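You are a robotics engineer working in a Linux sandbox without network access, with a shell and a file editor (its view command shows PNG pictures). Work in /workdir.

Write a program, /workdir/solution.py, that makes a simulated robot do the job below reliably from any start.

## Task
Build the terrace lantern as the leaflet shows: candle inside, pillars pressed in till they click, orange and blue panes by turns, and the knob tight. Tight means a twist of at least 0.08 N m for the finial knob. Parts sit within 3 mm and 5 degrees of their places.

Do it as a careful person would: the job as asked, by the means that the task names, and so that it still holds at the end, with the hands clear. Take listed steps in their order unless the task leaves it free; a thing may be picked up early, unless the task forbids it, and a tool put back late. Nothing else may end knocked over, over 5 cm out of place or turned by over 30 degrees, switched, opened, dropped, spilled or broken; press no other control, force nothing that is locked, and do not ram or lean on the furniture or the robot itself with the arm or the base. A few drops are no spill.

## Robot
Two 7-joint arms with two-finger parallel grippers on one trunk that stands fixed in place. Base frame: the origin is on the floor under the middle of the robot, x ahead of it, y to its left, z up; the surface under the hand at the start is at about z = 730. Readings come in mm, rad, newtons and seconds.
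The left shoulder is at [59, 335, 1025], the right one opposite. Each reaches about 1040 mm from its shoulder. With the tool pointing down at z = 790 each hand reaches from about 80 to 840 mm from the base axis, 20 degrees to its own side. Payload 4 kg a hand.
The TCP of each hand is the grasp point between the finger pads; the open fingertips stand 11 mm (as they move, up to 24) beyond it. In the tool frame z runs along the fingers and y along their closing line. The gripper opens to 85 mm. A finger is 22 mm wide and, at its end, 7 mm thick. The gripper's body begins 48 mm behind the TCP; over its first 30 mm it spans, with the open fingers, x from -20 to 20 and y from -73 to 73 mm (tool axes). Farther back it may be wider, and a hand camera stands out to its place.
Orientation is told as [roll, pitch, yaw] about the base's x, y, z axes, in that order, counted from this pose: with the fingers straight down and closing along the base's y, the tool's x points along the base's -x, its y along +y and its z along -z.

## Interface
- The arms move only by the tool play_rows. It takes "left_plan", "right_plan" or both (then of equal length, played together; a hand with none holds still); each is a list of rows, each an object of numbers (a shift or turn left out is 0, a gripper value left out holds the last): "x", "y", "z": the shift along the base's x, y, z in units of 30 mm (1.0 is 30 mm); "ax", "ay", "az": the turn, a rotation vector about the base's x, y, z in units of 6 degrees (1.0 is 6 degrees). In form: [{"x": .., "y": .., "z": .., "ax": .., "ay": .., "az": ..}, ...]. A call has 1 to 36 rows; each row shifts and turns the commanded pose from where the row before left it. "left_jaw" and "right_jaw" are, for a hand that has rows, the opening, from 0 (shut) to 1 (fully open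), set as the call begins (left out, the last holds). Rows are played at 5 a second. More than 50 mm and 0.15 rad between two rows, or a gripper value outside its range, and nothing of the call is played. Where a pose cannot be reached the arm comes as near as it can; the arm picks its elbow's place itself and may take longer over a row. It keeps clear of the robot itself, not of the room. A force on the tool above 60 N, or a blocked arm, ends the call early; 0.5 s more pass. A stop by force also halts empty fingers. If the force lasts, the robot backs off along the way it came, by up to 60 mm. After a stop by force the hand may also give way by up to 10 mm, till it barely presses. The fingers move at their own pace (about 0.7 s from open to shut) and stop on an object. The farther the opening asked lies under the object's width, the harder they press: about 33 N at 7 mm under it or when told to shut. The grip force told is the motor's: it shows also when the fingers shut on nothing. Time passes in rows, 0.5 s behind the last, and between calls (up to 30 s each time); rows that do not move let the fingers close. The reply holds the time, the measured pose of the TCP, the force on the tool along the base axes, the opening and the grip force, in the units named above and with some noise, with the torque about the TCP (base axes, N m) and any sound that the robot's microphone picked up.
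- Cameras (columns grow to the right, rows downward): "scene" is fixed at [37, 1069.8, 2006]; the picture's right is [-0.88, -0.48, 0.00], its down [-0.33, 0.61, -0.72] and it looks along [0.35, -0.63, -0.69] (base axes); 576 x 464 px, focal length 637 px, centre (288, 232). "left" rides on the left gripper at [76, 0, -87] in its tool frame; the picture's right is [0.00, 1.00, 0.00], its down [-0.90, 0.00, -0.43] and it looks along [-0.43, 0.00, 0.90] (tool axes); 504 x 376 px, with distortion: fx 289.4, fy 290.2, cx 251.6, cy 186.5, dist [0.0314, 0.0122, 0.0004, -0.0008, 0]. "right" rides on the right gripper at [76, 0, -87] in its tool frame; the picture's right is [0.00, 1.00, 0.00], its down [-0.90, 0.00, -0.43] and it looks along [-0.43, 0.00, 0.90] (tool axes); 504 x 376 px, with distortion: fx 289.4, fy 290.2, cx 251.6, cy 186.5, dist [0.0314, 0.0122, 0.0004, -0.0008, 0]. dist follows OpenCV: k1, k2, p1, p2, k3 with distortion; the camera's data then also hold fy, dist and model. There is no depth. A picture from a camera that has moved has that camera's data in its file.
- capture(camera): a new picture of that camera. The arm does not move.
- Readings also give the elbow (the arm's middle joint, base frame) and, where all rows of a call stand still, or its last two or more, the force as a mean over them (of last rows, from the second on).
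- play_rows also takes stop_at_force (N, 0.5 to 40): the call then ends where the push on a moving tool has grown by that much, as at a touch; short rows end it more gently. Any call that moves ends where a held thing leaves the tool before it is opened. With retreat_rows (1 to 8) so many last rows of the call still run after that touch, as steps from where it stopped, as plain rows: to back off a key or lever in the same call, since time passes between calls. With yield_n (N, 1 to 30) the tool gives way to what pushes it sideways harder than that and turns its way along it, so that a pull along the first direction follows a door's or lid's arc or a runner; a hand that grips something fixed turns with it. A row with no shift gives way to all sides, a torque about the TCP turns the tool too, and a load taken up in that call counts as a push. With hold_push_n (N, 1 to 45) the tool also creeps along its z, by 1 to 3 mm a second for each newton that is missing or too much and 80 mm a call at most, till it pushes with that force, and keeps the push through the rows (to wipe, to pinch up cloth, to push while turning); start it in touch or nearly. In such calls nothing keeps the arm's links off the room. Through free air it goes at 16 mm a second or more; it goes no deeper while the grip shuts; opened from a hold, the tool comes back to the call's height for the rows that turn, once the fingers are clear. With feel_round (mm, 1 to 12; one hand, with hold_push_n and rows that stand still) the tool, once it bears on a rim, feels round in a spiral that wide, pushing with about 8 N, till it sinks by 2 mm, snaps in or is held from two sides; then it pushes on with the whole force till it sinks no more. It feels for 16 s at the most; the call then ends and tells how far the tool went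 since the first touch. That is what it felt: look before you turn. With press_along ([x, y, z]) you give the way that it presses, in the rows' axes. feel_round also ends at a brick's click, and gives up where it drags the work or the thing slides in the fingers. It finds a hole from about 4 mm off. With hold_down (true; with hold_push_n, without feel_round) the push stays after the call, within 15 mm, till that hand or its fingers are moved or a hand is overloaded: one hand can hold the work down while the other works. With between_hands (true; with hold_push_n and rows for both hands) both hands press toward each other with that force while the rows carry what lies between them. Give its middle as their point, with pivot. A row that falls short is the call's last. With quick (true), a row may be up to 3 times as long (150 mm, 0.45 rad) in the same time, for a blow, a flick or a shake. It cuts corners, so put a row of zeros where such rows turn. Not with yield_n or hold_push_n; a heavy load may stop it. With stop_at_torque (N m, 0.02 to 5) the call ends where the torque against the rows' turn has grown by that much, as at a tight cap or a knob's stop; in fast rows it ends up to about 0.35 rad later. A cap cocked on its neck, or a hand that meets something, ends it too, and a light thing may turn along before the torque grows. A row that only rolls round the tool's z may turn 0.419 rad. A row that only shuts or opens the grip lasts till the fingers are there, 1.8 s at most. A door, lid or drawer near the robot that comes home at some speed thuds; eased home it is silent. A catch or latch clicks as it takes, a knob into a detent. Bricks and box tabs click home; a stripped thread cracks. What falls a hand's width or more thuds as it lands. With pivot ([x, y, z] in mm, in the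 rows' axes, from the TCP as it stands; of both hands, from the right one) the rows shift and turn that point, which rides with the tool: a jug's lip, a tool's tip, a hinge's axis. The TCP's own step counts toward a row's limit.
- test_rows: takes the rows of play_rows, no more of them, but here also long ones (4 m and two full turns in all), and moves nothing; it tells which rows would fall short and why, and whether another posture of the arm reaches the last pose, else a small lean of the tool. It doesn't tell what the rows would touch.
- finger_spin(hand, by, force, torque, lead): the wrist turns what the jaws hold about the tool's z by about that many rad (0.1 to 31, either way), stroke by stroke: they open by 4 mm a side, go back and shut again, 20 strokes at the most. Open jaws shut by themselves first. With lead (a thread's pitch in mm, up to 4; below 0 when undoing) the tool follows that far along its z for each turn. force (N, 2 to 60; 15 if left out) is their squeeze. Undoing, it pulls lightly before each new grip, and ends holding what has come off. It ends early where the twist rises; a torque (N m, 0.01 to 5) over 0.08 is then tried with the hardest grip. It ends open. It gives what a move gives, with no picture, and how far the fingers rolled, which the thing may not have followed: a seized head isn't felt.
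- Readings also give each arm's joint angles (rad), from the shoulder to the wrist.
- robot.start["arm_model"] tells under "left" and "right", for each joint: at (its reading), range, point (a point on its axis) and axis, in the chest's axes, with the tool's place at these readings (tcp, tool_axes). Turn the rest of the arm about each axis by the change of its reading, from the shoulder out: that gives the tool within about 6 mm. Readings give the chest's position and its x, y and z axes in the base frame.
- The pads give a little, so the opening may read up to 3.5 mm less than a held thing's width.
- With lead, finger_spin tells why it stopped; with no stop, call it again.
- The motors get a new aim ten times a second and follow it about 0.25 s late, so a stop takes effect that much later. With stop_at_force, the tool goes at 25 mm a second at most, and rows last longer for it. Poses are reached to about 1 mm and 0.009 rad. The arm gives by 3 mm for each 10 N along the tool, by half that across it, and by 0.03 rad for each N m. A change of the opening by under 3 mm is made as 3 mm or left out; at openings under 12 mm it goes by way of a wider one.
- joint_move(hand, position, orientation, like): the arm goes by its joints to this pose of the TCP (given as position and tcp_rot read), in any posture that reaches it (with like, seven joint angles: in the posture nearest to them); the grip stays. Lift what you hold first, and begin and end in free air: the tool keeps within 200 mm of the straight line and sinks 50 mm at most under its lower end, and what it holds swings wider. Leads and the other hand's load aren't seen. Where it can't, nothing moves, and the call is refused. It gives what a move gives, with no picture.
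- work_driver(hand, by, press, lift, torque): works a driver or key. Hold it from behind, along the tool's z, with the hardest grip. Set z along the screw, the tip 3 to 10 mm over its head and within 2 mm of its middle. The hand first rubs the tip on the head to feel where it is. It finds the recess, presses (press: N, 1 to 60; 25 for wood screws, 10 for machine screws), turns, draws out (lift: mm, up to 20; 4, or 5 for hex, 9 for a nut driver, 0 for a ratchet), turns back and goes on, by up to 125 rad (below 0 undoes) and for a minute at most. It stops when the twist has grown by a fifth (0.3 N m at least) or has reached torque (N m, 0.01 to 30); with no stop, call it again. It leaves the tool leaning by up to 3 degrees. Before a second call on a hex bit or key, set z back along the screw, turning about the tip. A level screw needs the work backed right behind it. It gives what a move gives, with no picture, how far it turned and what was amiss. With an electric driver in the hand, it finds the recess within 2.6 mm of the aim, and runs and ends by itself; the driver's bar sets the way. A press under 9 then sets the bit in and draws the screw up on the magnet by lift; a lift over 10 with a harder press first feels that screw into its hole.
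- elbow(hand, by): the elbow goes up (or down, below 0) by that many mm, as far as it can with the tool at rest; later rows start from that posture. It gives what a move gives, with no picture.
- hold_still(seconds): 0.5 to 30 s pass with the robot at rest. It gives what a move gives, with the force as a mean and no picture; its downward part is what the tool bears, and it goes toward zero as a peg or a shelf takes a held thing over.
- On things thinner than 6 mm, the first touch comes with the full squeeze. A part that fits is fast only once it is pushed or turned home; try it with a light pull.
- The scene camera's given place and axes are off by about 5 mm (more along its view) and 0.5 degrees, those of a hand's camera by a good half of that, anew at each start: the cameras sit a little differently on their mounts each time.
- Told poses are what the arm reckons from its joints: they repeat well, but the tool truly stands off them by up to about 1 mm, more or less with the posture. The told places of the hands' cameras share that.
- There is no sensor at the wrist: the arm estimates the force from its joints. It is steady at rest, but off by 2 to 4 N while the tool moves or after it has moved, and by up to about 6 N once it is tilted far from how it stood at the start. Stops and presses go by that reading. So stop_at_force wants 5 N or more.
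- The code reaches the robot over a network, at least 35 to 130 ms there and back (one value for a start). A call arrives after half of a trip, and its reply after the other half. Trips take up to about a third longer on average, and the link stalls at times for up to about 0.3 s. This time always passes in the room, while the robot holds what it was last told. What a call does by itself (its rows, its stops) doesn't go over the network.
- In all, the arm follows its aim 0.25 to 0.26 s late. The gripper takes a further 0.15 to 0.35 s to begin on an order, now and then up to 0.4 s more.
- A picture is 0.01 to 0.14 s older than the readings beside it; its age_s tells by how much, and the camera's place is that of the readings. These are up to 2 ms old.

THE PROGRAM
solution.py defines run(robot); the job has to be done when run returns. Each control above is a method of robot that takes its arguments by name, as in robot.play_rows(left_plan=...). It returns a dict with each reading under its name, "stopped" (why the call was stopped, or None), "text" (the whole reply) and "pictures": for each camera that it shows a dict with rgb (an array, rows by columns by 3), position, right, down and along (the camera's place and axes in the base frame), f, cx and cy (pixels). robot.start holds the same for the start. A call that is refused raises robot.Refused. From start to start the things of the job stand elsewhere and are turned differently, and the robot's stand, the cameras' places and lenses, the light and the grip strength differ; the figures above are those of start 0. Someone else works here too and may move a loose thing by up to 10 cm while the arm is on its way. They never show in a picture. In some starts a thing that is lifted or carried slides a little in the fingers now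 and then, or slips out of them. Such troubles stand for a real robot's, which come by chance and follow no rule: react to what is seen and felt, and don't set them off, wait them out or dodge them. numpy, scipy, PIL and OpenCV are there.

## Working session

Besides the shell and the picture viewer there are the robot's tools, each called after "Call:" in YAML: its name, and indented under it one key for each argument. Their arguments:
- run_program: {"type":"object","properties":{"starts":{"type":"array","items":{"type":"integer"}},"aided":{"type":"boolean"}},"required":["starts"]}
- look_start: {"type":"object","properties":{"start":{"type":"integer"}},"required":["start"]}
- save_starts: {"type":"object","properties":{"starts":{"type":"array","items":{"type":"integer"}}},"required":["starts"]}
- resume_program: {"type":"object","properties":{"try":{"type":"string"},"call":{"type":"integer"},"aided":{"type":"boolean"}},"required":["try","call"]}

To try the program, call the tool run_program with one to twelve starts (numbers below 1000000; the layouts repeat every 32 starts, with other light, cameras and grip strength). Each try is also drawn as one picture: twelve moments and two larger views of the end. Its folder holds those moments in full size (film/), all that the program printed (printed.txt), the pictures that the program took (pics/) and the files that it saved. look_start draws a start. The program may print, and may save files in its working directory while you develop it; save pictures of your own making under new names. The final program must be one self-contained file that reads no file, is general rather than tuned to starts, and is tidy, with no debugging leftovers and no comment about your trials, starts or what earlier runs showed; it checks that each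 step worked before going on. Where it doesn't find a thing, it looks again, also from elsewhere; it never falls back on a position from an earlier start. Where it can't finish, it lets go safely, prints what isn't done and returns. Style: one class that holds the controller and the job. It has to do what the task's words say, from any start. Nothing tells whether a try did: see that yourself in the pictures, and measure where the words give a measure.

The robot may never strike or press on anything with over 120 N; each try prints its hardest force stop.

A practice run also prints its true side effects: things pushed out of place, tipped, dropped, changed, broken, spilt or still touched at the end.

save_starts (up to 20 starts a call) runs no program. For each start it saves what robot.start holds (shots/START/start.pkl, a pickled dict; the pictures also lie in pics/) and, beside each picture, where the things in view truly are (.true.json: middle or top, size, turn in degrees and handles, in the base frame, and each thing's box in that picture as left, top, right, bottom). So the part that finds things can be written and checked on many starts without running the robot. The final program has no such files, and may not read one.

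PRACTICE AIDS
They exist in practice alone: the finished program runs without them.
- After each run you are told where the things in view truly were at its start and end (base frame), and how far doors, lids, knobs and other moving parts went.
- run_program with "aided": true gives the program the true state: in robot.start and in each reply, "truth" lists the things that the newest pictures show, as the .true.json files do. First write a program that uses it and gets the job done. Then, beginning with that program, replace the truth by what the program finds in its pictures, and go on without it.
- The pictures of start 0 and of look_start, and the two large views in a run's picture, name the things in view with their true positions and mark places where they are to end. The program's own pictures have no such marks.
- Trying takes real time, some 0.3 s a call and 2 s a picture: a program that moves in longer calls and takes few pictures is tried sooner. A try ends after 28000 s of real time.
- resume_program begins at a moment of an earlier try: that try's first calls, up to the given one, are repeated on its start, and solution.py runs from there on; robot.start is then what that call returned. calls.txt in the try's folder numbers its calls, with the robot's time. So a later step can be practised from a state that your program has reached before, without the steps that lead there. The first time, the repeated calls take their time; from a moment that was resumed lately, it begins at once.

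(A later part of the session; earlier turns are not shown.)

```bash
cd /workdir && mkdir -p v && python3 -c "
import json,glob
for s in range(20,32):
    th={}
    for c in ['scene','left','right']:
        for t in json.load(open(f'shots/{s}/pics/000_{c}.true.json'))['things']:
            th[(t['name'],tuple(t['centre']))]=t
    print('---',s)
    pil=[];pan=[]
    for (n,c),t in th.items():
        if 'pillar' in n: pil.append((c[0],c[1]))
        elif 'pane' in n: pan.append((c[1],c[0],n[0]))
        else: print('  ',n,c,t['yaw'],t['tilt'],t['foot_top_z'])
    print('  ',pil[:1],len(pil),sorted(pan)[0],''.join(p[2] for p in sorted(pan)))
"
python3 -c "
import pickle,numpy as np,cv2
ims=[]
for s in range(12):
    d=pickle.load(open(f'shots/{s}/start.pkl','rb'))
    ims.append(d['pictures']['scene']['rgb'])
g=np.vstack([np.hstack(ims[i*3:i*3+3]) for i in range(3)])
cv2.imwrite('v/a.png',g[:,:,::-1])
for s in range(32):
    d=pickle.load(open(f'shots/{s}/start.pkl','rb'))
    print(s,d['left_position'],d['right_position'],d['pictures']['scene']['position'],d['pictures']['left']['f'],d['pictures']['right']['f'],d['chest position'])
"
```

```text
--- 20
   candle cup (620.0, 347.0, 756.0) 79.0 0 [745.0, 767.0]
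   candle (799.0, 365.0, 770.0) -90.0 0 [745.0, 795.0]
   lantern roof (871.0, -112.0, 786.0) -76.0 0 [745.0, 827.0]
   copper cowl (614.0, 150.0, 747.0) -17.0 39 [727.0, 767.0]
   [(664.0, -45.0)] 6 (190.0, 689.0, 'b') bobboo
--- 21
   candle cup (699.0, 340.0, 756.0) -90.0 0 [745.0, 767.0]
   candle (699.0, 415.0, 770.0) -90.0 0 [745.0, 795.0]
   lantern roof (734.0, -75.0, 786.0) -90.0 0 [745.0, 827.0]
   copper cowl (699.0, 265.0, 749.0) -90.0 0 [745.0, 754.0]
   [(564.0, 5.0)] 6 (240.0, 589.0, 'b') bobboo
--- 22
   candle cup (699.0, 190.0, 756.0) -90.0 0 [745.0, 767.0]
   candle (699.0, 265.0, 770.0) -90.0 0 [745.0, 795.0]
   lantern roof (734.0, -225.0, 786.0) -90.0 0 [745.0, 827.0]
   copper cowl (516.0, 149.0, 748.0) 117.0 41 [724.0, 772.0]
   [(564.0, -145.0)] 6 (90.0, 589.0, 'b') bobboo
--- 23
   candle cup (506.0, 245.0, 750.0) 104.0 34 [727.0, 773.0]
   candle (722.0, 395.0, 770.0) -81.0 0 [745.0, 795.0]
   lantern roof (757.0, -146.0, 786.0) 18.0 0 [745.0, 827.0]
   copper cowl (521.0, 320.0, 749.0) 105.0 0 [745.0, 754.0]
   [(564.0, -45.0)] 6 (190.0, 589.0, 'b') bobboo
--- 24
   candle cup (699.0, 190.0, 756.0) -90.0 0 [745.0, 767.0]
   candle (699.0, 265.0, 770.0) -90.0 0 [745.0, 795.0]
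   lantern roof (721.0, -260.0, 786.0) 109.0 0 [745.0, 827.0]
   copper cowl (513.0, 54.0, 746.0) 103.0 35 [727.0, 765.0]
   [(564.0, -145.0)] 6 (90.0, 589.0, 'b') bobboo
--- 25
   candle cup (749.0, 240.0, 756.0) -90.0 0 [745.0, 767.0]
   candle (749.0, 315.0, 770.0) -90.0 0 [745.0, 795.0]
   lantern roof (783.0, -191.0, 786.0) -168.0 0 [745.0, 827.0]
   copper cowl (749.0, 165.0, 749.0) -90.0 0 [745.0, 754.0]
   [(614.0, -95.0)] 6 (140.0, 639.0, 'b') bobboo
--- 26
   candle cup (572.0, 199.0, 756.0) -152.0 0 [745.0, 767.0]
   candle (749.0, 265.0, 770.0) -90.0 0 [745.0, 795.0]
   lantern roof (815.0, -220.0, 786.0) -14.0 0 [745.0, 827.0]
   copper cowl (565.0, 107.0, 748.0) 61.0 41 [724.0, 772.0]
   [(614.0, -145.0)] 6 (90.0, 639.0, 'b') bobboo
--- 27
   candle cup (506.0, 181.0, 750.0) -100.0 34 [727.0, 772.0]
   candle (699.0, 215.0, 770.0) -90.0 0 [745.0, 795.0]
   lantern roof (734.0, -275.0, 786.0) -90.0 0 [745.0, 827.0]
   copper cowl (529.0, -64.0, 749.0) 114.0 0 [745.0, 754.0]
   [(564.0, -195.0)] 6 (40.0, 589.0, 'b') bobboo
--- 28
   candle cup (749.0, 190.0, 756.0) -90.0 0 [745.0, 767.0]
   candle (749.0, 265.0, 770.0) -90.0 0 [745.0, 795.0]
   lantern roof (778.0, -218.0, 786.0) 8.0 0 [745.0, 827.0]
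   copper cowl (570.0, 58.0, 749.0) 121.0 0 [745.0, 754.0]
   [(614.0, -145.0)] 6 (90.0, 639.0, 'b') bobboo
--- 29
   candle cup (575.0, -23.0, 756.0) 57.0 0 [745.0, 767.0]
   candle (699.0, 265.0, 770.0) -90.0 0 [745.0, 795.0]
   lantern roof (734.0, -225.0, 786.0) -90.0 0 [745.0, 827.0]
   copper cowl (803.0, -53.0, 749.0) -171.0 0 [745.0, 754.0]
   [(564.0, -145.0)] 6 (90.0, 589.0, 'b') bobboo
--- 30
   candle cup (749.0, 340.0, 756.0) -90.0 0 [745.0, 767.0]
   candle (749.0, 415.0, 770.0) -90.0 0 [745.0, 795.0]
   lantern roof (805.0, -102.0, 786.0) 118.0 0 [745.0, 827.0]
   copper cowl (605.0, 155.0, 749.0) -135.0 0 [745.0, 754.0]
   [(614.0, 5.0)] 6 (240.0, 639.0, 'b') bobboo
--- 31
   candle cup (582.0, 186.0, 756.0) -92.0 0 [745.0, 767.0]
   candle (749.0, 365.0, 770.0) -90.0 0 [745.0, 795.0]
   lantern roof (812.0, -160.0, 786.0) 23.0 0 [745.0, 827.0]
   copper cowl (749.0, 215.0, 749.0) -90.0 0 [745.0, 754.0]
   [(614.0, -45.0)] 6 (190.0, 639.0, 'b') bobboo
0 [480.2, 254.1, 1057.3] [521.9, -150.9, 1006.9] [  37.  1069.8 2006. ] 289.4 289.4 [0.0, -0.0, 1024.9]
1 [489.7, 236.0, 1052.7] [486.5, -242.0, 1052.9] [  80.3 -901.7 1558. ] 289.4 289.4 [0.0, 0.1, 1024.8]
2 [514.2, 176.0, 1039.8] [514.6, -174.0, 1019.4] [ 236.4 -636.1 1358.2] 289.4 289.4 [0.1, 0.0, 1024.8]
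3 [492.4, 429.3, 1054.0] [469.5, -570.7, 1052.1] [  86.7 -687.7 1500.7] 289.4 289.4 [0.1, 0.0, 1024.8]
4 [434.2, 151.9, 1070.3] [466.9, -278.7, 1038.6] [   -9.8 -1313.9  1691. ] 289.4 289.4 [-0.0, -0.2, 1024.8]
5 [485.1, 245.5, 1050.3] [448.9, -98.9, 1047.3] [ 132.  -921.6 1565.6] 289.4 289.4 [-0.2, -0.0, 1024.9]
6 [498.4, 217.6, 1008.3] [474.5, -264.8, 1059.8] [ 518.4 -668.  1467.9] 289.4 289.4 [0.0, -0.1, 1024.8]
7 [411.1, 204.5, 1082.0] [437.2, -142.1, 1064.5] [ 596.6  527.4 1608.6] 289.4 289.4 [0.2, 0.0, 1024.9]
8 [456.6, 294.9, 1068.4] [449.9, -96.2, 1078.1] [ 368.4 -547.9 1377.5] 289.4 289.4 [0.0, -0.1, 1024.8]
9 [479.5, 255.8, 1015.8] [530.0, -119.4, 1026.0] [ 403.6  416.2 2021.2] 289.4 289.4 [-0.0, 0.2, 1024.7]
10 [408.9, 209.2, 1081.1] [510.7, -186.7, 990.9] [ 424.5  567.9 1572.5] 289.4 289.4 [-0.0, 0.0, 1024.7]
11 [426.4, 172.3, 1068.8] [474.2, -266.3, 1032.3] [ 416.4  506.1 1536.8] 289.4 289.4 [0.2, 0.1, 1024.8]
12 [405.9, 216.3, 1089.8] [503.9, -204.1, 1009.9] [ 516.9  548.7 1525. ] 289.4 289.4 [-0.2, 0.3, 1024.8]
13 [484.2, 246.7, 1000.2] [445.9, -109.8, 1065.1] [ 491.1 -677.5 1423.3] 289.4 289.4 [0.2, 0.1, 1024.9]
14 [568.3, 385.1, 1014.3] [520.9, -152.1, 1013.2] [ 643.5  827.9 1348.3] 289.4 289.4 [-0.0, 0.1, 1024.8]
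15 [545.4, 353.7, 1003.5] [453.2, -75.3, 1052.7] [ 177.3 1692.3 2182.3] 289.4 289.4 [0.1, -0.1, 1024.9]
16 [493.9, 226.3, 1016.0] [523.2, -146.4, 996.0] [ 460.5  164.5 1738. ] 289.4 289.4 [-0.0, -0.1, 1024.8]
17 [479.9, 403.5, 1024.2] [451.1, -88.5, 1039.3] [ 488.9  771.2 1445. ] 289.4 289.4 [-0.2, -0.1, 1024.8]
18 [435.1, 149.3, 1074.2] [467.1, -278.1, 1020.7] [ 386.7  544.4 1460.4] 289.4 289.4 [-0.1, -0.0, 1024.8]
19 [410.0, 649.6, 1046.4] [496.2, -222.0, 1053.4] [ 267.5 1273.9 2229.5] 289.4 289.4 [-0.0, -0.1, 1024.7]
20 [459.0, 291.2, 1023.0] [526.4, -131.2, 986.1] [ 495.7  552.5 1626.7] 289.4 289.4 [-0.0, -0.1, 1024.8]
21 [462.5, 285.6, 1049.7] [475.9, -559.3, 1056.4] [  83.5 -672.  1480.9] 289.4 289.4 [-0.1, -0.2, 1024.8]
22 [478.8, 256.7, 1056.2] [442.0, -125.2, 1082.5] [ 390.  -614.6 1469.9] 289.4 289.4 [0.1, 0.1, 1024.9]
23 [539.9, 440.2, 1030.5] [452.9, -75.2, 1060.7] [ 398.4 -621.5 1345. ] 289.4 289.4 [-0.0, -0.1, 1024.8]
24 [480.7, 252.9, 1078.0] [487.9, -241.1, 1072.8] [ -56.4 -788.9 2161.8] 289.4 289.4 [-0.0, 0.1, 1024.8]
25 [542.8, 314.4, 1001.9] [521.4, -153.0, 1022.7] [ 534.6  512.4 1603.3] 289.4 289.4 [0.0, 0.1, 1024.8]
26 [474.6, 265.4, 1048.6] [493.4, -228.7, 1019.7] [ 460.2  880.5 1716.8] 289.4 289.4 [0.2, -0.0, 1024.8]
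27 [500.2, 213.1, 1006.6] [495.1, -225.6, 1030.9] [ 492.7  -30.1 1800.3] 289.4 289.4 [-0.1, 0.0, 1024.9]
28 [428.3, 168.2, 1063.5] [491.8, -231.3, 1032.0] [ 247.4  971.1 1505.9] 289.4 289.4 [0.0, -0.2, 1024.7]
29 [446.1, 111.4, 1085.4] [422.1, -182.4, 1082.0] [ 545.4  625.7 1467.1] 289.4 289.4 [0.1, 0.1, 1024.8]
30 [527.1, 338.5, 989.6] [446.1, -109.1, 1081.3] [ 427.5 -453.6 1485.2] 289.4 289.4 [-0.0, 0.0, 1024.8]
31 [351.6, 702.5, 994.9] [438.8, -139.0, 1042.6] [ 341.1 -886.6 1629.4] 289.4 289.4 [-0.0, -0.1, 1024.7]
```

View /workdir/v/a.png

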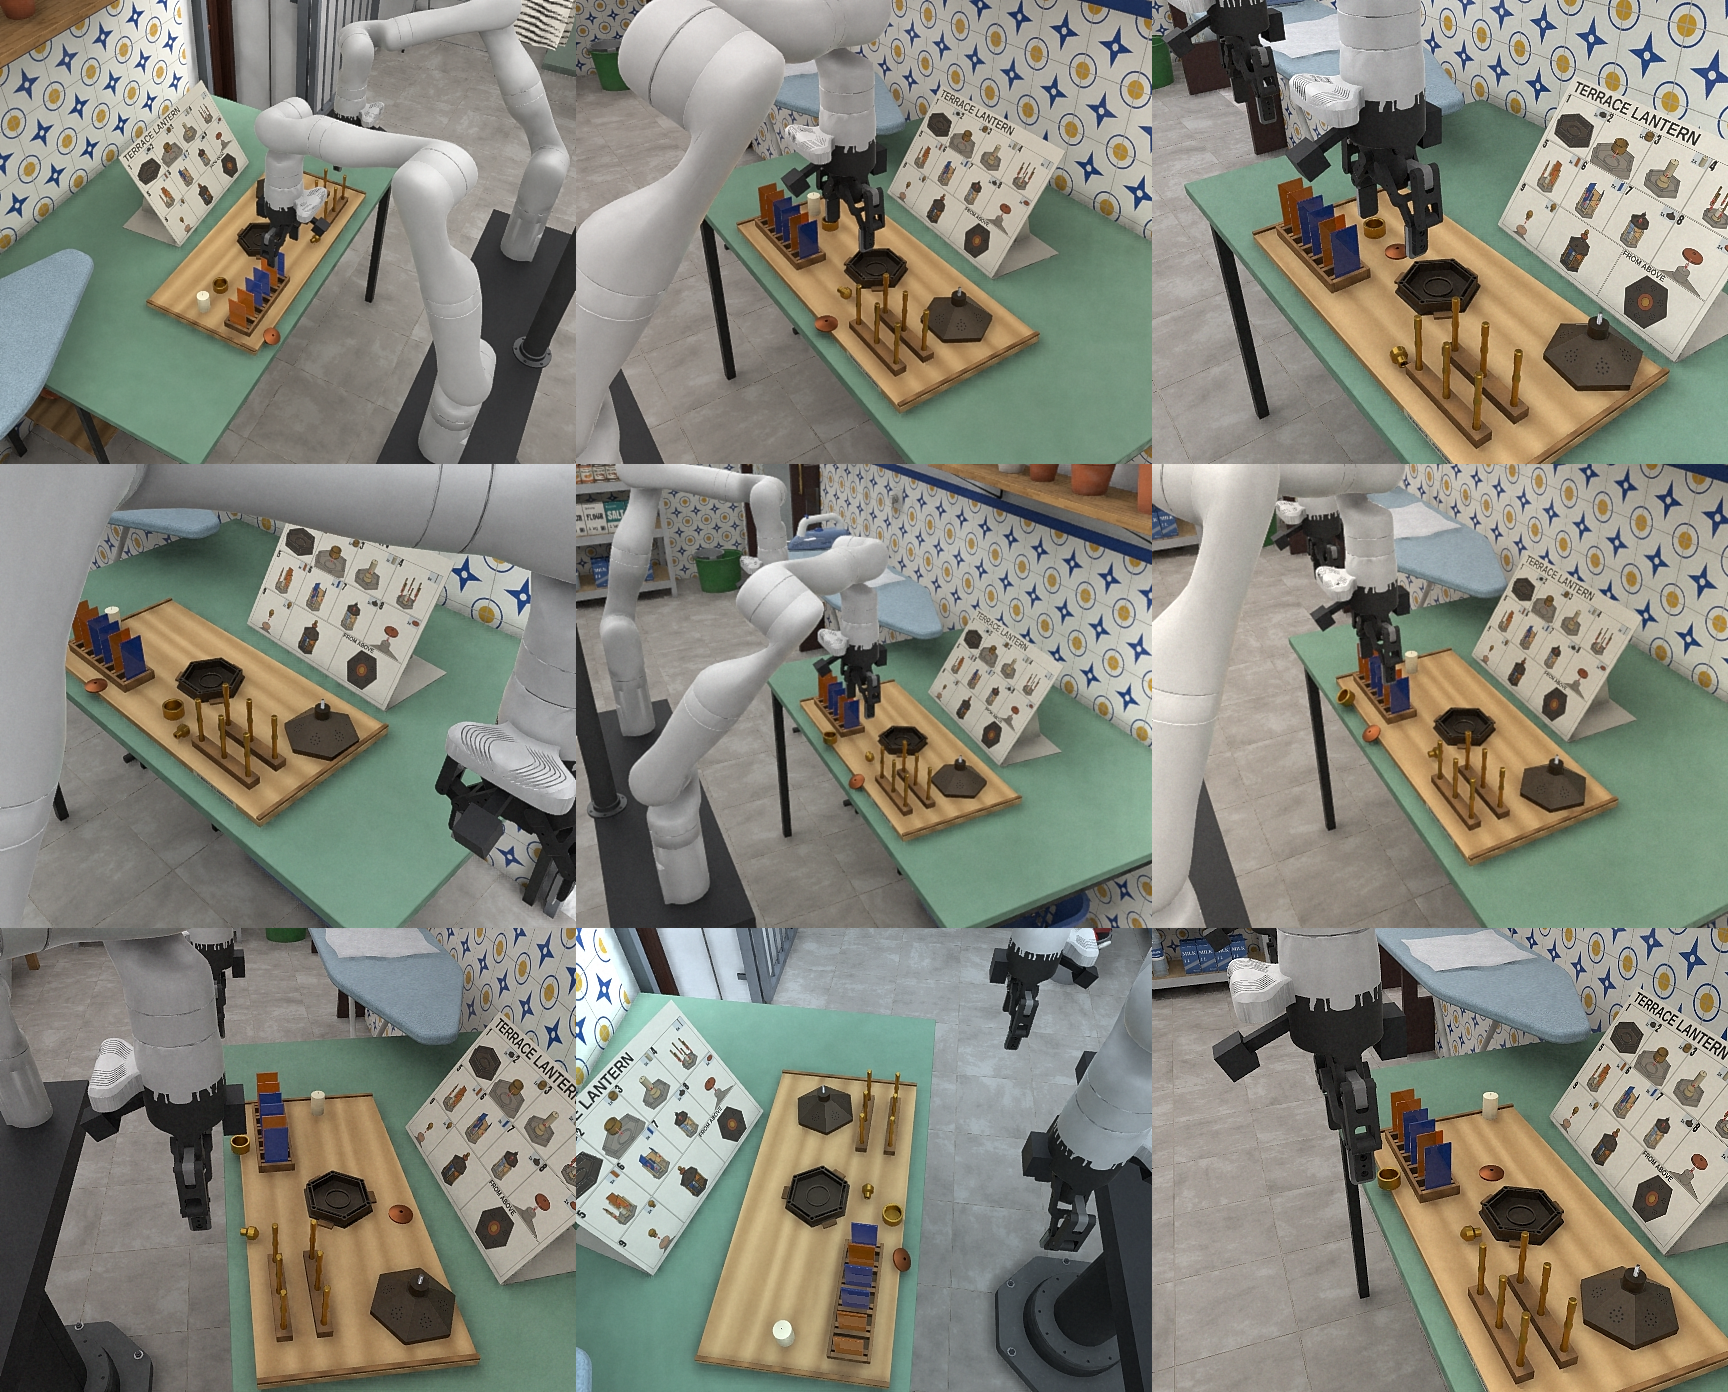

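```bash
mkdir -p /workdir/dev && cd /workdir/dev && cat > lib0.py <<'EOF'
import numpy as np, cv2, pickle, time
from scipy.spatial.transform import Rotation as Rot
R0 = np.diag([-1., 1., -1.])
CAM = np.array([76., 0, -87])
def rz(a): return Rot.from_euler('z', a, degrees=True).as_matrix()
def ry(a): return Rot.from_euler('y', a, degrees=True).as_matrix()
def rx(a): return Rot.from_euler('x', a, degrees=True).as_matrix()
def down(yaw=0, pitch=0, roll=0): return rz(yaw) @ ry(pitch) @ rx(roll) @ R0
class Bot:
    def __init__(s, robot):
        s.r = robot; s.last = robot.start; s.n = 0; s.log=[]
    def pose(s, h):
        return np.array(s.last[h+'_position'], float), Rot.from_euler('xyz', s.last[h+'_tcp_rot']).as_matrix() @ R0
    def show(s, h, tag=''):
        l = s.last
        print(tag, 't=%.1f' % l['time'], h, l[h+'_position'], l[h+'_tcp_rot'], 'F', l[h+'_force'], 'T', l[h+'_ft_torque'], 'gap', l[h+'_finger_gap'], l[h+'_grip_force'], 'stop', l['stopped'], [x for x in l['text'].split('\n') if not x.startswith(('left_','right_','chest','time'))])
    def rows(s, h, p, R=None, step=40, ang=0.13, still=0):
        p0, Ra = s.pose(h)
        d = np.array(p, float) - p0
        w = np.zeros(3) if R is None else Rot.from_matrix(R @ Ra.T).as_rotvec()
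        n = int(max(1, np.ceil(np.linalg.norm(d)/step), np.ceil(np.linalg.norm(w)/ang)))
        row = dict(zip(('x','y','z','ax','ay','az'), map(float, np.r_[d/n/30, np.degrees(w)/n/6])))
        return [dict(row) for _ in range(n)] + [{'x':0.} for _ in range(still)]
    def play(s, h, rows, jaw=None, **k):
        for i in range(0, len(rows), 36):
            a = {h+'_plan': rows[i:i+36]}
            if jaw is not None: a[h+'_jaw'] = float(np.clip(jaw/85, 0, 1))
            s.last = s.r.play_rows(**a, **k)
            if s.last['stopped']: break
        return s.last
    def go(s, h, p, R=None, jaw=None, step=40, ang=0.13, still=0, **k):
        return s.play(h, s.rows(h, p, R, step, ang, still), jaw, **k)
    def rel(s, h, d, jaw=None, step=40, still=0, **k):
        return s.go(h, s.pose(h)[0]+np.array(d), None, jaw, step, still=still, **k)
    def jaw(s, h, w, n=1):
        return s.play(h, [{'x':0.}]*n, w)
    def snap(s, h, name=None):
        s.last = s.r.capture(camera=h)
        pic = s.last['pictures'][h]
        if name:
            rec = dict(pic); rec['read'] = {k:v for k,v in s.last.items() if k!='pictures'}
            pickle.dump(rec, open(name+'.pkl','wb'))
        return pic
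    def look(s, h, tgt, dist, R, name=None):
        ax = R @ np.array([-0.4297, 0, 0.903])
        s.go(h, np.array(tgt) - ax*dist - R @ CAM, R)
        return s.snap(h, name)
EOF
cat > e1.py <<'EOF'
def run(robot):
    b = Bot(robot)
    b.go('left', [450, 400, 1050], down()); b.show('left'); print(b.last['text']); print(b.last['pictures'].keys())
    h='right'
    b.look(h, [930,-20,850], 330, down(0,-20), 'leaf'); b.show(h)
    b.look(h, [930,60,880], 220, down(0,-20), 'leaf1'); b.show(h)
    b.look(h, [930,-100,880], 220, down(0,-20), 'leaf2'); b.show(h)
    b.look(h, [890,60,800], 220, down(0,-20), 'leaf3'); b.show(h)
    b.look(h, [890,-100,800], 220, down(0,-20), 'leaf4'); b.show(h)
    b.look(h, [660,-20,760], 300, down(0,0), 'base0'); b.show(h)
    b.look(h, [660,-20,760], 200, down(0,25), 'base1'); b.show(h)
    b.look(h, [660,-20,760], 170, down(0,0), 'base2'); b.show(h)
    b.rel(h,[0,0,120])
    b.look(h, [570,-80,760], 260, down(0,0), 'knob'); b.show(h)
    b.rel(h,[0,0,50])
    b.look(h, [734,-225,790], 220, down(0,0), 'roof'); b.show(h)
    b.look(h, [590,-205,800], 220, down(0,-10), 'pil'); b.show(h)
    b.go(h,[450,-400,1050],down())
    h='left'
    b.look(h, [590,185,800], 250, down(0,0), 'panes'); b.show(h)
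    b.look(h, [699,230,770], 250, down(0,0), 'cup'); b.show(h)
    b.snap('scene')
EOF
cat > mk.sh <<'EOF'
#!/bin/bash
cd /workdir/dev && cat "$@" > /workdir/solution.py
EOF
chmod +x mk.sh; ./mk.sh lib0.py e1.py
```

```text
(no output)
```

Call:
run_program:
  starts: [1]

```text
start 1: the program crashed; ended at 6 s after 3 calls; force stops 0; side effects: none; picture: runs/004_start1/film.png
truly, at the start (base frame, mm): candle cup middle [699.0, 190.0, 756.0], turned -90.0 degrees; candle middle [699.0, 265.0, 770.0], turned -90.0 degrees; orange glass pane middle [589.0, 280.0, 797.0], turned 0.0 degrees; blue glass pane middle [589.0, 204.0, 797.0], turned 0.0 degrees; orange glass pane middle [589.0, 242.0, 797.0], turned 0.0 degrees; blue glass pane middle [589.0, 166.0, 797.0], turned 0.0 degrees; orange glass pane middle [589.0, 128.0, 797.0], turned 0.0 degrees; blue glass pane middle [589.0, 90.0, 797.0], turned 0.0 degrees; lantern roof middle [734.0, -225.0, 786.0], turned -90.0 degrees; copper cowl middle [521.0, -99.0, 749.0], turned 0.0 degrees; lantern pillar middle [564.0, -145.0, 799.0], turned -90.0 degrees; lantern pillar middle [564.0, -205.0, 799.0], turned -90.0 degrees; lantern pillar middle [564.0, -265.0, 799.0], turned -90.0 degrees; lantern pillar middle [624.0, -145.0, 799.0], turned -90.0 degrees; lantern pillar middle [624.0, -205.0, 799.0], turned -90.0 degrees; lantern pillar middle [624.0, -265.0, 799.0], turned -90.0 degrees
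truly, at the end (base frame, mm): candle cup middle [699.0, 190.0, 756.0], turned -90.0 degrees; candle middle [699.0, 265.0, 770.0], turned -90.0 degrees; orange glass pane middle [589.0, 280.0, 797.0], turned 0.0 degrees; blue glass pane middle [589.0, 204.0, 797.0], turned 0.0 degrees; orange glass pane middle [589.0, 242.0, 797.0], turned 0.0 degrees; blue glass pane middle [589.0, 166.0, 797.0], turned 0.0 degrees; orange glass pane middle [589.0, 128.0, 797.0], turned 0.0 degrees; blue glass pane middle [589.0, 90.0, 797.0], turned 0.0 degrees; lantern roof middle [734.0, -225.0, 786.0], turned -90.0 degrees; copper cowl middle [521.0, -99.0, 749.0], turned 0.0 degrees; lantern pillar middle [564.0, -145.0, 799.0], turned -90.0 degrees; lantern pillar middle [564.0, -205.0, 799.0], turned -90.0 degrees; lantern pillar middle [564.0, -265.0, 799.0], turned -90.0 degrees; lantern pillar middle [624.0, -145.0, 799.0], turned -90.0 degrees; lantern pillar middle [624.0, -205.0, 799.0], turned -90.0 degrees; lantern pillar middle [624.0, -265.0, 799.0], turned -90.0 degrees
 t=2.5 left [450.3, 399.3, 1049.8] [0.0, 0.0, 0.0] F [-1.1, 0.3, 0.6] T [0.03, -0.24, 0.15] gap 85.2 0.1 stop None ["left joints allow a turn about the tool's z of: [0.873, -6.283]"]
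time: 2.5
left_position: [450.3, 399.3, 1049.8]
left_tcp_rot: [0.0, 0.0, 0.0]
left_force: [-1.1, 0.3, 0.6]
left_ft_torque: [0.03, -0.24, 0.15]
left_finger_gap: 85.2
left_grip_force: 0.1
left_joint angles: [-0.82, 0.332, -0.876, 1.576, 0.258, 1.356, 3.058]
left_elbow: [145.1, 432.1, 1423.8]
right_position: [486.5, -242.0, 1052.9]
right_tcp_rot: [0.0, 0.0, 0.0]
right_force: [-0.1, -1.5, 1.4]
right_ft_torque: [0.19, 0.03, -0.01]
right_finger_gap: 85.2
right_grip_force: 0.0
right_joint angles: [-0.489, 0.536, -1.148, 1.442, 0.485, 1.475, 2.492]
right_elbow: [240.9, -437.1, 1390.2]
left joints allow a turn about the tool's z of: [0.873, -6.283]
chest position: [0.0, 0.1, 1024.8]
chest axes: [[1.0, 0.0, 0.0], [0.0, 1.0, 0.0], [0.0, 0.0, 1.0]]
dict_keys([])
Traceback (most recent call last):
  File "solution.py", line 52, in run
    b.look(h, [930,-20,850], 330, down(0,-20), 'leaf'); b.show(h)
                                                        ~~~~~~^^^
  File "solution.py", line 16, in show
    print(tag, 't=%.1f' % l['time'], h, l[h+'_position'], l[h+'_tcp_rot'], 'F', l[h+'_force'], 'T', l[h+'_ft_torque'], 'gap', l[h+'_finger_gap'], l[h+'_grip_force'], 'stop', l['stopped'], [x for x in l['text'].split('\n') if not x.startswith(('left_','right_','chest','time'))])
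                          ~^^^^^^^^
KeyError: 'time'
```

```bash
cd /workdir/dev && python3 - <<'EOF'
s=open('lib0.py').read()
s=s.replace("""        s.last = s.r.capture(camera=h)
        pic = s.last['pictures'][h]
""","""        s.cap = s.r.capture(camera=h)
        pic = s.cap['pictures'][h]
""")
open('lib0.py','w').write(s)
s=open('e1.py').read()
s+="    print({k:v for k,v in b.cap.items() if k!='pictures'})\n"
open('e1.py','w').write(s)
EOF
./mk.sh lib0.py e1.py
```

```text
(no output)
```

Call:
run_program:
  starts: [1]

```text
start 1: the program ran to its end; ended at 30 s after 31 calls; force stops 0; side effects: none; picture: runs/005_start1/film.png
truly, at the start (base frame, mm): candle cup middle [699.0, 190.0, 756.0], turned -90.0 degrees; candle middle [699.0, 265.0, 770.0], turned -90.0 degrees; orange glass pane middle [589.0, 280.0, 797.0], turned 0.0 degrees; blue glass pane middle [589.0, 204.0, 797.0], turned 0.0 degrees; orange glass pane middle [589.0, 242.0, 797.0], turned 0.0 degrees; blue glass pane middle [589.0, 166.0, 797.0], turned 0.0 degrees; orange glass pane middle [589.0, 128.0, 797.0], turned 0.0 degrees; blue glass pane middle [589.0, 90.0, 797.0], turned 0.0 degrees; lantern roof middle [734.0, -225.0, 786.0], turned -90.0 degrees; copper cowl middle [521.0, -99.0, 749.0], turned 0.0 degrees; lantern pillar middle [564.0, -145.0, 799.0], turned -90.0 degrees; lantern pillar middle [564.0, -205.0, 799.0], turned -90.0 degrees; lantern pillar middle [564.0, -265.0, 799.0], turned -90.0 degrees; lantern pillar middle [624.0, -145.0, 799.0], turned -90.0 degrees; lantern pillar middle [624.0, -205.0, 799.0], turned -90.0 degrees; lantern pillar middle [624.0, -265.0, 799.0], turned -90.0 degrees
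truly, at the end (base frame, mm): candle cup middle [699.0, 190.0, 756.0], turned -90.0 degrees; candle middle [699.0, 265.0, 770.0], turned -90.0 degrees; orange glass pane middle [589.0, 280.0, 797.0], turned 0.0 degrees; blue glass pane middle [589.0, 204.0, 797.0], turned 0.0 degrees; orange glass pane middle [589.0, 242.0, 797.0], turned 0.0 degrees; blue glass pane middle [589.0, 166.0, 797.0], turned 0.0 degrees; orange glass pane middle [589.0, 128.0, 797.0], turned 0.0 degrees; blue glass pane middle [589.0, 90.0, 797.0], turned 0.0 degrees; lantern roof middle [734.0, -225.0, 786.0], turned -90.0 degrees; copper cowl middle [521.0, -99.0, 749.0], turned 0.0 degrees; lantern pillar middle [564.0, -145.0, 799.0], turned -90.0 degrees; lantern pillar middle [564.0, -205.0, 799.0], turned -90.0 degrees; lantern pillar middle [564.0, -265.0, 799.0], turned -90.0 degrees; lantern pillar middle [624.0, -145.0, 799.0], turned -90.0 degrees; lantern pillar middle [624.0, -205.0, 799.0], turned -90.0 degrees; lantern pillar middle [624.0, -265.0, 799.0], turned -90.0 degrees
ap 85.2 0.1 stop None ['right hand out of reach, approached as far as the arm can: row 1 (row 1: joint 4 at its end (1 is at the shoulder); short by 23.0 mm and 0.0 rad)', "right joints allow a turn about the tool's z of: [5.76, -0.349]"]
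 t=7.5 right [777.1, -38.1, 1012.0] [0.007, -0.337, -0.002] F [-0.1, -2.5, -0.3] T [0.21, 0.21, -0.03] gap 85.2 0.1 stop None ['right hand out of reach, approached as far as the arm can: row 1 (row 1: joint 4 at its end (1 is at the shoulder); short by 22.0 mm and 0.0 rad)', "right joints allow a turn about the tool's z of: [5.76, -0.349]"]
 t=9.2 right [833.8, -100.5, 898.4] [-0.003, -0.349, 0.004] F [1.5, -2.0, -1.0] T [0.18, 0.27, 0.0] gap 85.2 0.1 stop None ["right joints allow a turn about the tool's z of: [5.76, -0.349]"]
 t=11.4 right [607.6, -20.2, 944.2] [0.0, -0.004, 0.002] F [2.5, -1.0, -2.4] T [0.16, 0.28, -0.18] gap 85.2 0.0 stop None ["right joints allow a turn about the tool's z of: [5.76, -0.873]"]
 t=13.2 right [642.9, -19.5, 901.5] [0.002, 0.189, -0.002] F [0.5, -1.2, -2.0] T [0.14, 0.21, 0.0] gap 85.2 0.0 stop None ['right hand out of reach, approached as far as the arm can: row 2 (row 2: joint 4 at its end (1 is at the shoulder); short by 8.0 mm and 0.035 rad)', "right joints allow a turn about the tool's z of: [5.585, -0.349]"]
 t=15.0 right [663.0, -20.5, 827.4] [0.0, 0.002, -0.002] F [1.9, -1.5, -0.5] T [0.23, 0.36, -0.19] gap 85.2 0.0 stop None ["right joints allow a turn about the tool's z of: [5.76, -0.698]"]
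 t=18.2 right [533.9, -80.9, 907.9] [0.002, -0.005, -0.002] F [1.8, -1.3, 0.8] T [0.21, 0.38, 0.01] gap 85.2 0.0 stop None ["right joints allow a turn about the tool's z of: [6.283, -1.047]"]
 t=21.9 right [715.6, -224.5, 902.6] [-0.001, -0.003, 0.0] F [1.6, -3.3, 1.2] T [0.47, 0.3, -0.25] gap 85.2 0.1 stop None ["right joints allow a turn about the tool's z of: [6.109, -0.349]"]
 t=24.4 right [552.6, -205.1, 905.5] [-0.002, -0.174, -0.003] F [2.7, -1.6, 1.6] T [0.23, 0.43, 0.02] gap 85.2 0.1 stop None ["right joints allow a turn about the tool's z of: [6.283, -1.047]"]
 t=28.6 left [558.3, 184.8, 938.1] [0.002, 0.002, 0.0] F [0.9, -0.6, -0.6] T [0.24, 0.16, -0.33] gap 85.2 0.1 stop None ["left joints allow a turn about the tool's z of: [0.873, -6.283]"]
 t=30.1 left [667.7, 230.2, 908.0] [-0.002, 0.003, -0.002] F [-2.6, -0.2, 0.9] T [0.01, -0.48, -0.13] gap 85.2 0.0 stop None ["left joints allow a turn about the tool's z of: [0.524, -6.283]"]
{'stopped': None, 'text': 'taken', 'taken': ''}
```

```bash
cd /workdir && ls runs/005_start1 runs/005_start1/pics; cat runs/005_start1/printed.txt | cut -c1-420 | tail -16; cat runs/005_start1/calls.txt | head -8; cat > dev/sheet.py <<'EOF'
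import sys,pickle,numpy as np,cv2
# usage: sheet.py out scale cols rot files...
out,sc,cols,rot=sys.argv[1],float(sys.argv[2]),int(sys.argv[3]),int(sys.argv[4])
ims=[]
for f in sys.argv[5:]:
    crop=None
    if ':' in f: f,c=f.split(':'); crop=list(map(int,c.split(',')))
    im=pickle.load(open(f,'rb'))['rgb'][:,:,::-1] if f.endswith('.pkl') else cv2.imread(f)
    if crop: im=im[crop[1]:crop[3],crop[0]:crop[2]]
    if rot: im=im[::-1,::-1]
    im=cv2.resize(np.ascontiguousarray(im),None,fx=sc,fy=sc,interpolation=cv2.INTER_CUBIC)
    cv2.putText(im,f.split('/')[-1],(4,14),0,0.5,(0,255,255),1)
    ims.append(im)
H=max(i.shape[0] for i in ims);W=max(i.shape[1] for i in ims)
ims=[cv2.copyMakeBorder(i,0,H-i.shape[0],0,W-i.shape[1],0) for i in ims]
while len(ims)%cols: ims.append(np.zeros_like(ims[0]))
cv2.imwrite(out,np.vstack([np.hstack(ims[i:i+cols]) for i in range(0,len(ims),cols)]))
EOF
R=runs/005_start1; python3 dev/sheet.py v/a.png 1.7 2 1 $R/leaf.pkl $R/leaf2.pkl $R/leaf3.pkl $R/leaf4.pkl
```

```text
runs/005_start1:
base0.pkl
base1.pkl
base2.pkl
calls.txt
cup.pkl
film
film.png
knob.pkl
leaf.pkl
leaf1.pkl
leaf2.pkl
leaf3.pkl
leaf4.pkl
panes.pkl
pics
pil.pkl
printed.txt
roof.pkl
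solution.py

runs/005_start1/pics:
000_left.json
000_left.png
000_right.json
000_right.png
000_scene.json
000_scene.png
003_right.json
003_right.png
006_right.json
006_right.png
008_right.json
008_right.png
010_right.json
010_right.png
012_right.json
012_right.png
015_right.json
015_right.png
017_right.json
017_right.png
019_right.json
019_right.png
023_right.json
023_right.png
027_right.json
027_right.png
029_right.json
029_right.png
033_left.json
033_left.png
035_left.json
035_left.png
036_scene.json
036_scene.png
chest axes: [[1.0, 0.0, 0.0], [0.0, 1.0, 0.0], [0.0, 0.0, 1.0]]
dict_keys([])
 t=4.8 right [764.1, -41.6, 1027.8] [0.002, -0.318, 0.002] F [1.5, -2.5, -0.8] T [0.37, 0.27, -0.12] gap 85.2 0.0 stop None ['right hand out of reach, approached as far as the arm can: row 10 (row 10: joint 4 at its end (1 is at the shoulder); short by 38.0 mm and 0.035 rad)', "right joints allow a turn about the tool's z of: [5.76, -0.349]"]
 t=5.8 right [765.8, -39.8, 1027.0] [-0.003, -0.327, 0.004] F [1.3, -2.2, -0.3] T [0.24, 0.23, -0.11] gap 85.2 0.1 stop None ['right hand out of reach, approached as far as the arm can: row 1 (row 1: joint 4 at its end (1 is at the shoulder); short by 37.0 mm and 0.0 rad)', "right joints allow a turn about the tool's z of: [5.76, -0.349]"]
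 t=6.6 right [773.4, -45.4, 1022.0] [0.005, -0.33, 0.0] F [1.6, -2.3, 1.3] T [0.31, 0.35, 0.06] gap 85.2 0.1 stop None ['right hand out of reach, approached as far as the arm can: row 1 (row 1: joint 4 at its end (1 is at the shoulder); short by 23.0 mm and 0.0 rad)', "right joints allow a turn about the tool's z of: [5.76, -0.349]"]
 t=7.5 right [777.1, -38.1, 1012.0] [0.007, -0.337, -0.002] F [-0.1, -2.5, -0.3] T [0.21, 0.21, -0.03] gap 85.2 0.1 stop None ['right hand out of reach, approached as far as the arm can: row 1 (row 1: joint 4 at its end (1 is at the shoulder); short by 22.0 mm and 0.0 rad)', "right joints allow a turn about the tool's z of: [5.76, -0.349]"]
 t=9.2 right [833.8, -100.5, 898.4] [-0.003, -0.349, 0.004] F [1.5, -2.0, -1.0] T [0.18, 0.27, 0.0] gap 85.2 0.1 stop None ["right joints allow a turn about the tool's z of: [5.76, -0.349]"]
 t=11.4 right [607.6, -20.2, 944.2] [0.0, -0.004, 0.002] F [2.5, -1.0, -2.4] T [0.16, 0.28, -0.18] gap 85.2 0.0 stop None ["right joints allow a turn about the tool's z of: [5.76, -0.873]"]
 t=13.2 right [642.9, -19.5, 901.5] [0.002, 0.189, -0.002] F [0.5, -1.2, -2.0] T [0.14, 0.21, 0.0] gap 85.2 0.0 stop None ['right hand out of reach, approached as far as the arm can: row 2 (row 2: joint 4 at its end (1 is at the shoulder); short by 8.0 mm and 0.035 rad)', "right joints allow a turn about the tool's z of: [5.585, -0.349]"]
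 t=15.0 right [663.0, -20.5, 827.4] [0.0, 0.002, -0.002] F [1.9, -1.5, -0.5] T [0.23, 0.36, -0.19] gap 85.2 0.0 stop None ["right joints allow a turn about the tool's z of: [5.76, -0.698]"]
 t=18.2 right [533.9, -80.9, 907.9] [0.002, -0.005, -0.002] F [1.8, -1.3, 0.8] T [0.21, 0.38, 0.01] gap 85.2 0.0 stop None ["right joints allow a turn about the tool's z of: [6.283, -1.047]"]
 t=21.9 right [715.6, -224.5, 902.6] [-0.001, -0.003, 0.0] F [1.6, -3.3, 1.2] T [0.47, 0.3, -0.25] gap 85.2 0.1 stop None ["right joints allow a turn about the tool's z of: [6.109, -0.349]"]
 t=24.4 right [552.6, -205.1, 905.5] [-0.002, -0.174, -0.003] F [2.7, -1.6, 1.6] T [0.23, 0.43, 0.02] gap 85.2 0.1 stop None ["right joints allow a turn about the tool's z of: [6.283, -1.047]"]
 t=28.6 left [558.3, 184.8, 938.1] [0.002, 0.002, 0.0] F [0.9, -0.6, -0.6] T [0.24, 0.16, -0.33] gap 85.2 0.1 stop None ["left joints allow a turn about the tool's z of: [0.873, -6.283]"]
 t=30.1 left [667.7, 230.2, 908.0] [-0.002, 0.003, -0.002] F [-2.6, -0.2, 0.9] T [0.01, -0.48, -0.13] gap 85.2 0.0 stop None ["left joints allow a turn about the tool's z of: [0.524, -6.283]"]
{'stopped': None, 'text': 'taken', 'taken': ''}
1 1.7 s play_rows
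2 4.8 s play_rows
3 4.9 s capture
4 5.8 s play_rows
5 5.8 s capture
6 6.6 s play_rows
7 6.7 s capture
8 7.5 s play_rows
```

View /workdir/v/a.png

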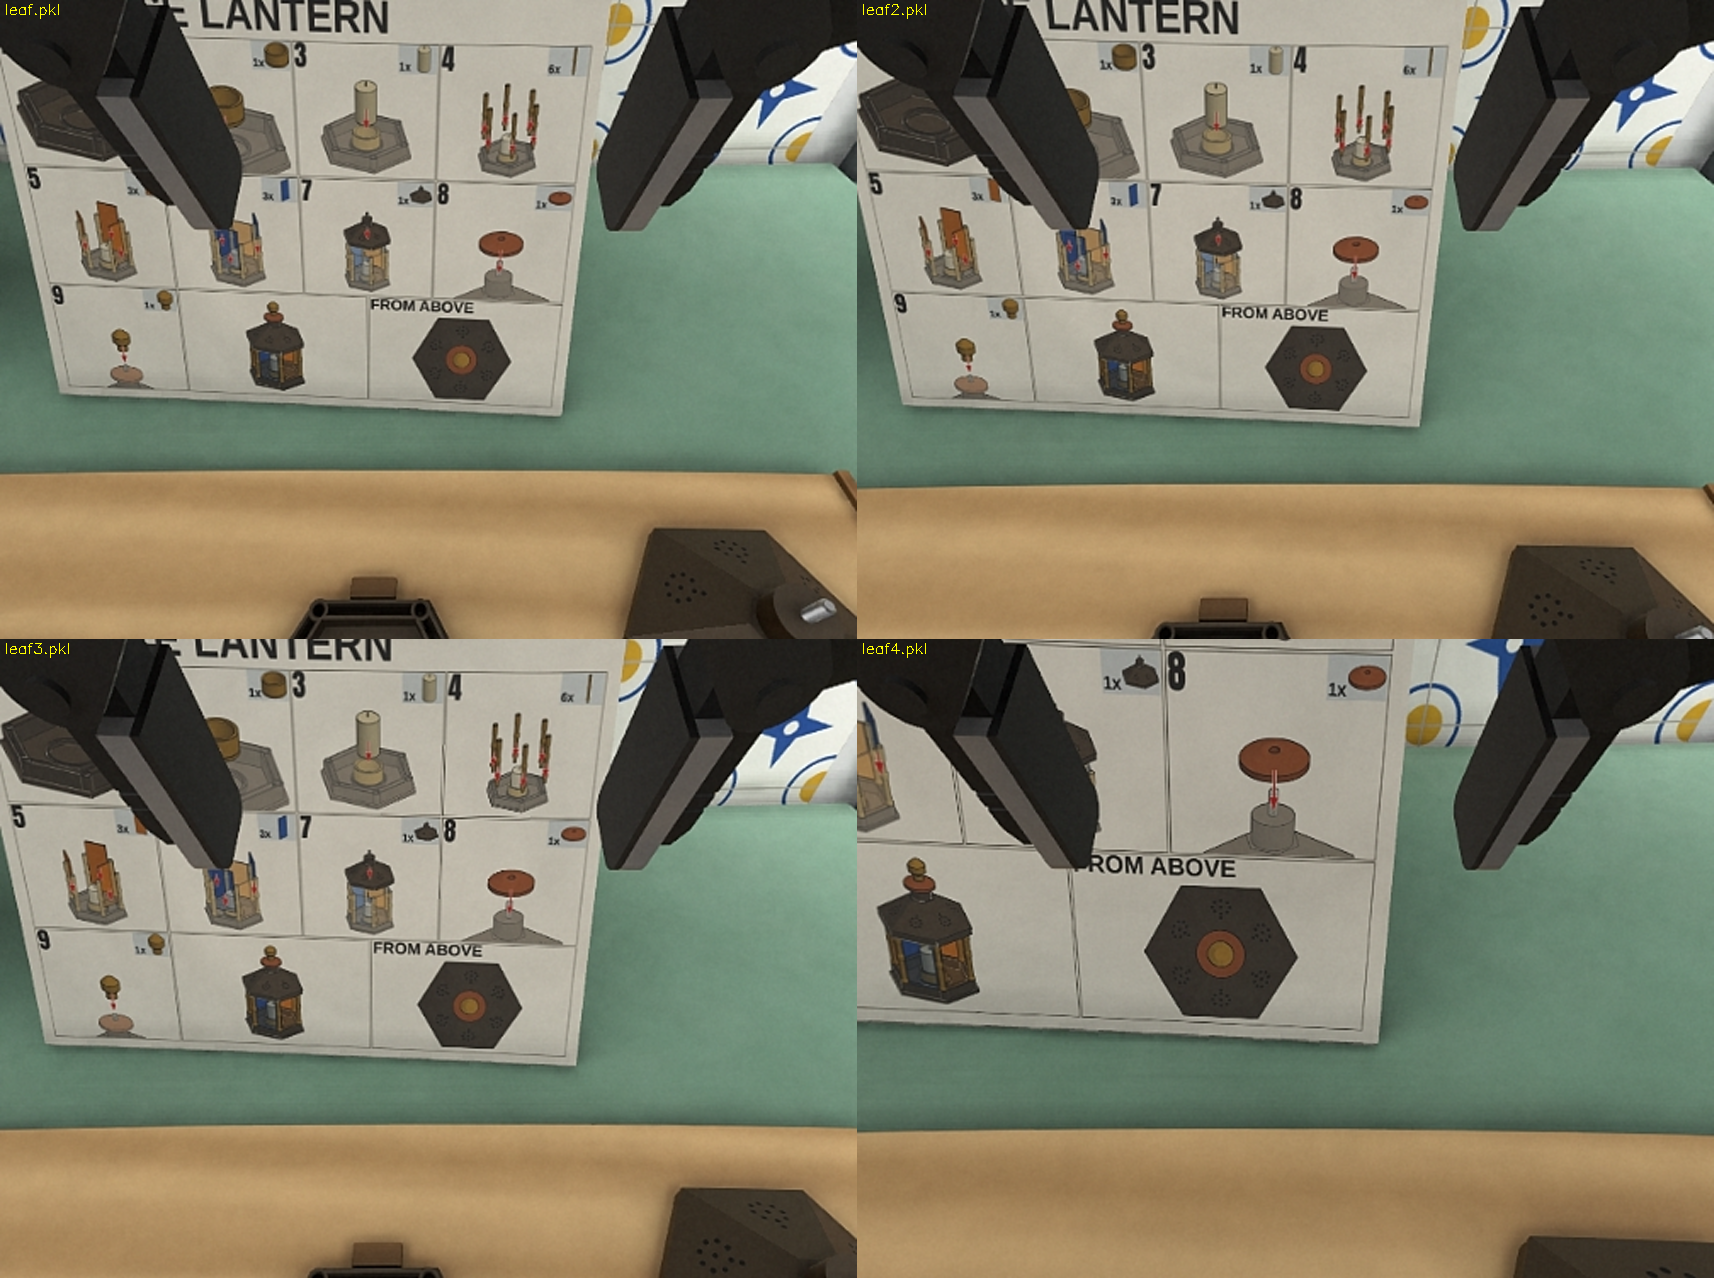

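```bash
cd /workdir; R=runs/005_start1; python3 dev/sheet.py v/a.png 1.7 2 1 $R/base0.pkl $R/base1.pkl $R/base2.pkl $R/knob.pkl;  python3 dev/sheet.py v/b.png 1.7 2 1 $R/roof.pkl $R/pil.pkl $R/panes.pkl $R/cup.pkl
```

```text
(no output)
```

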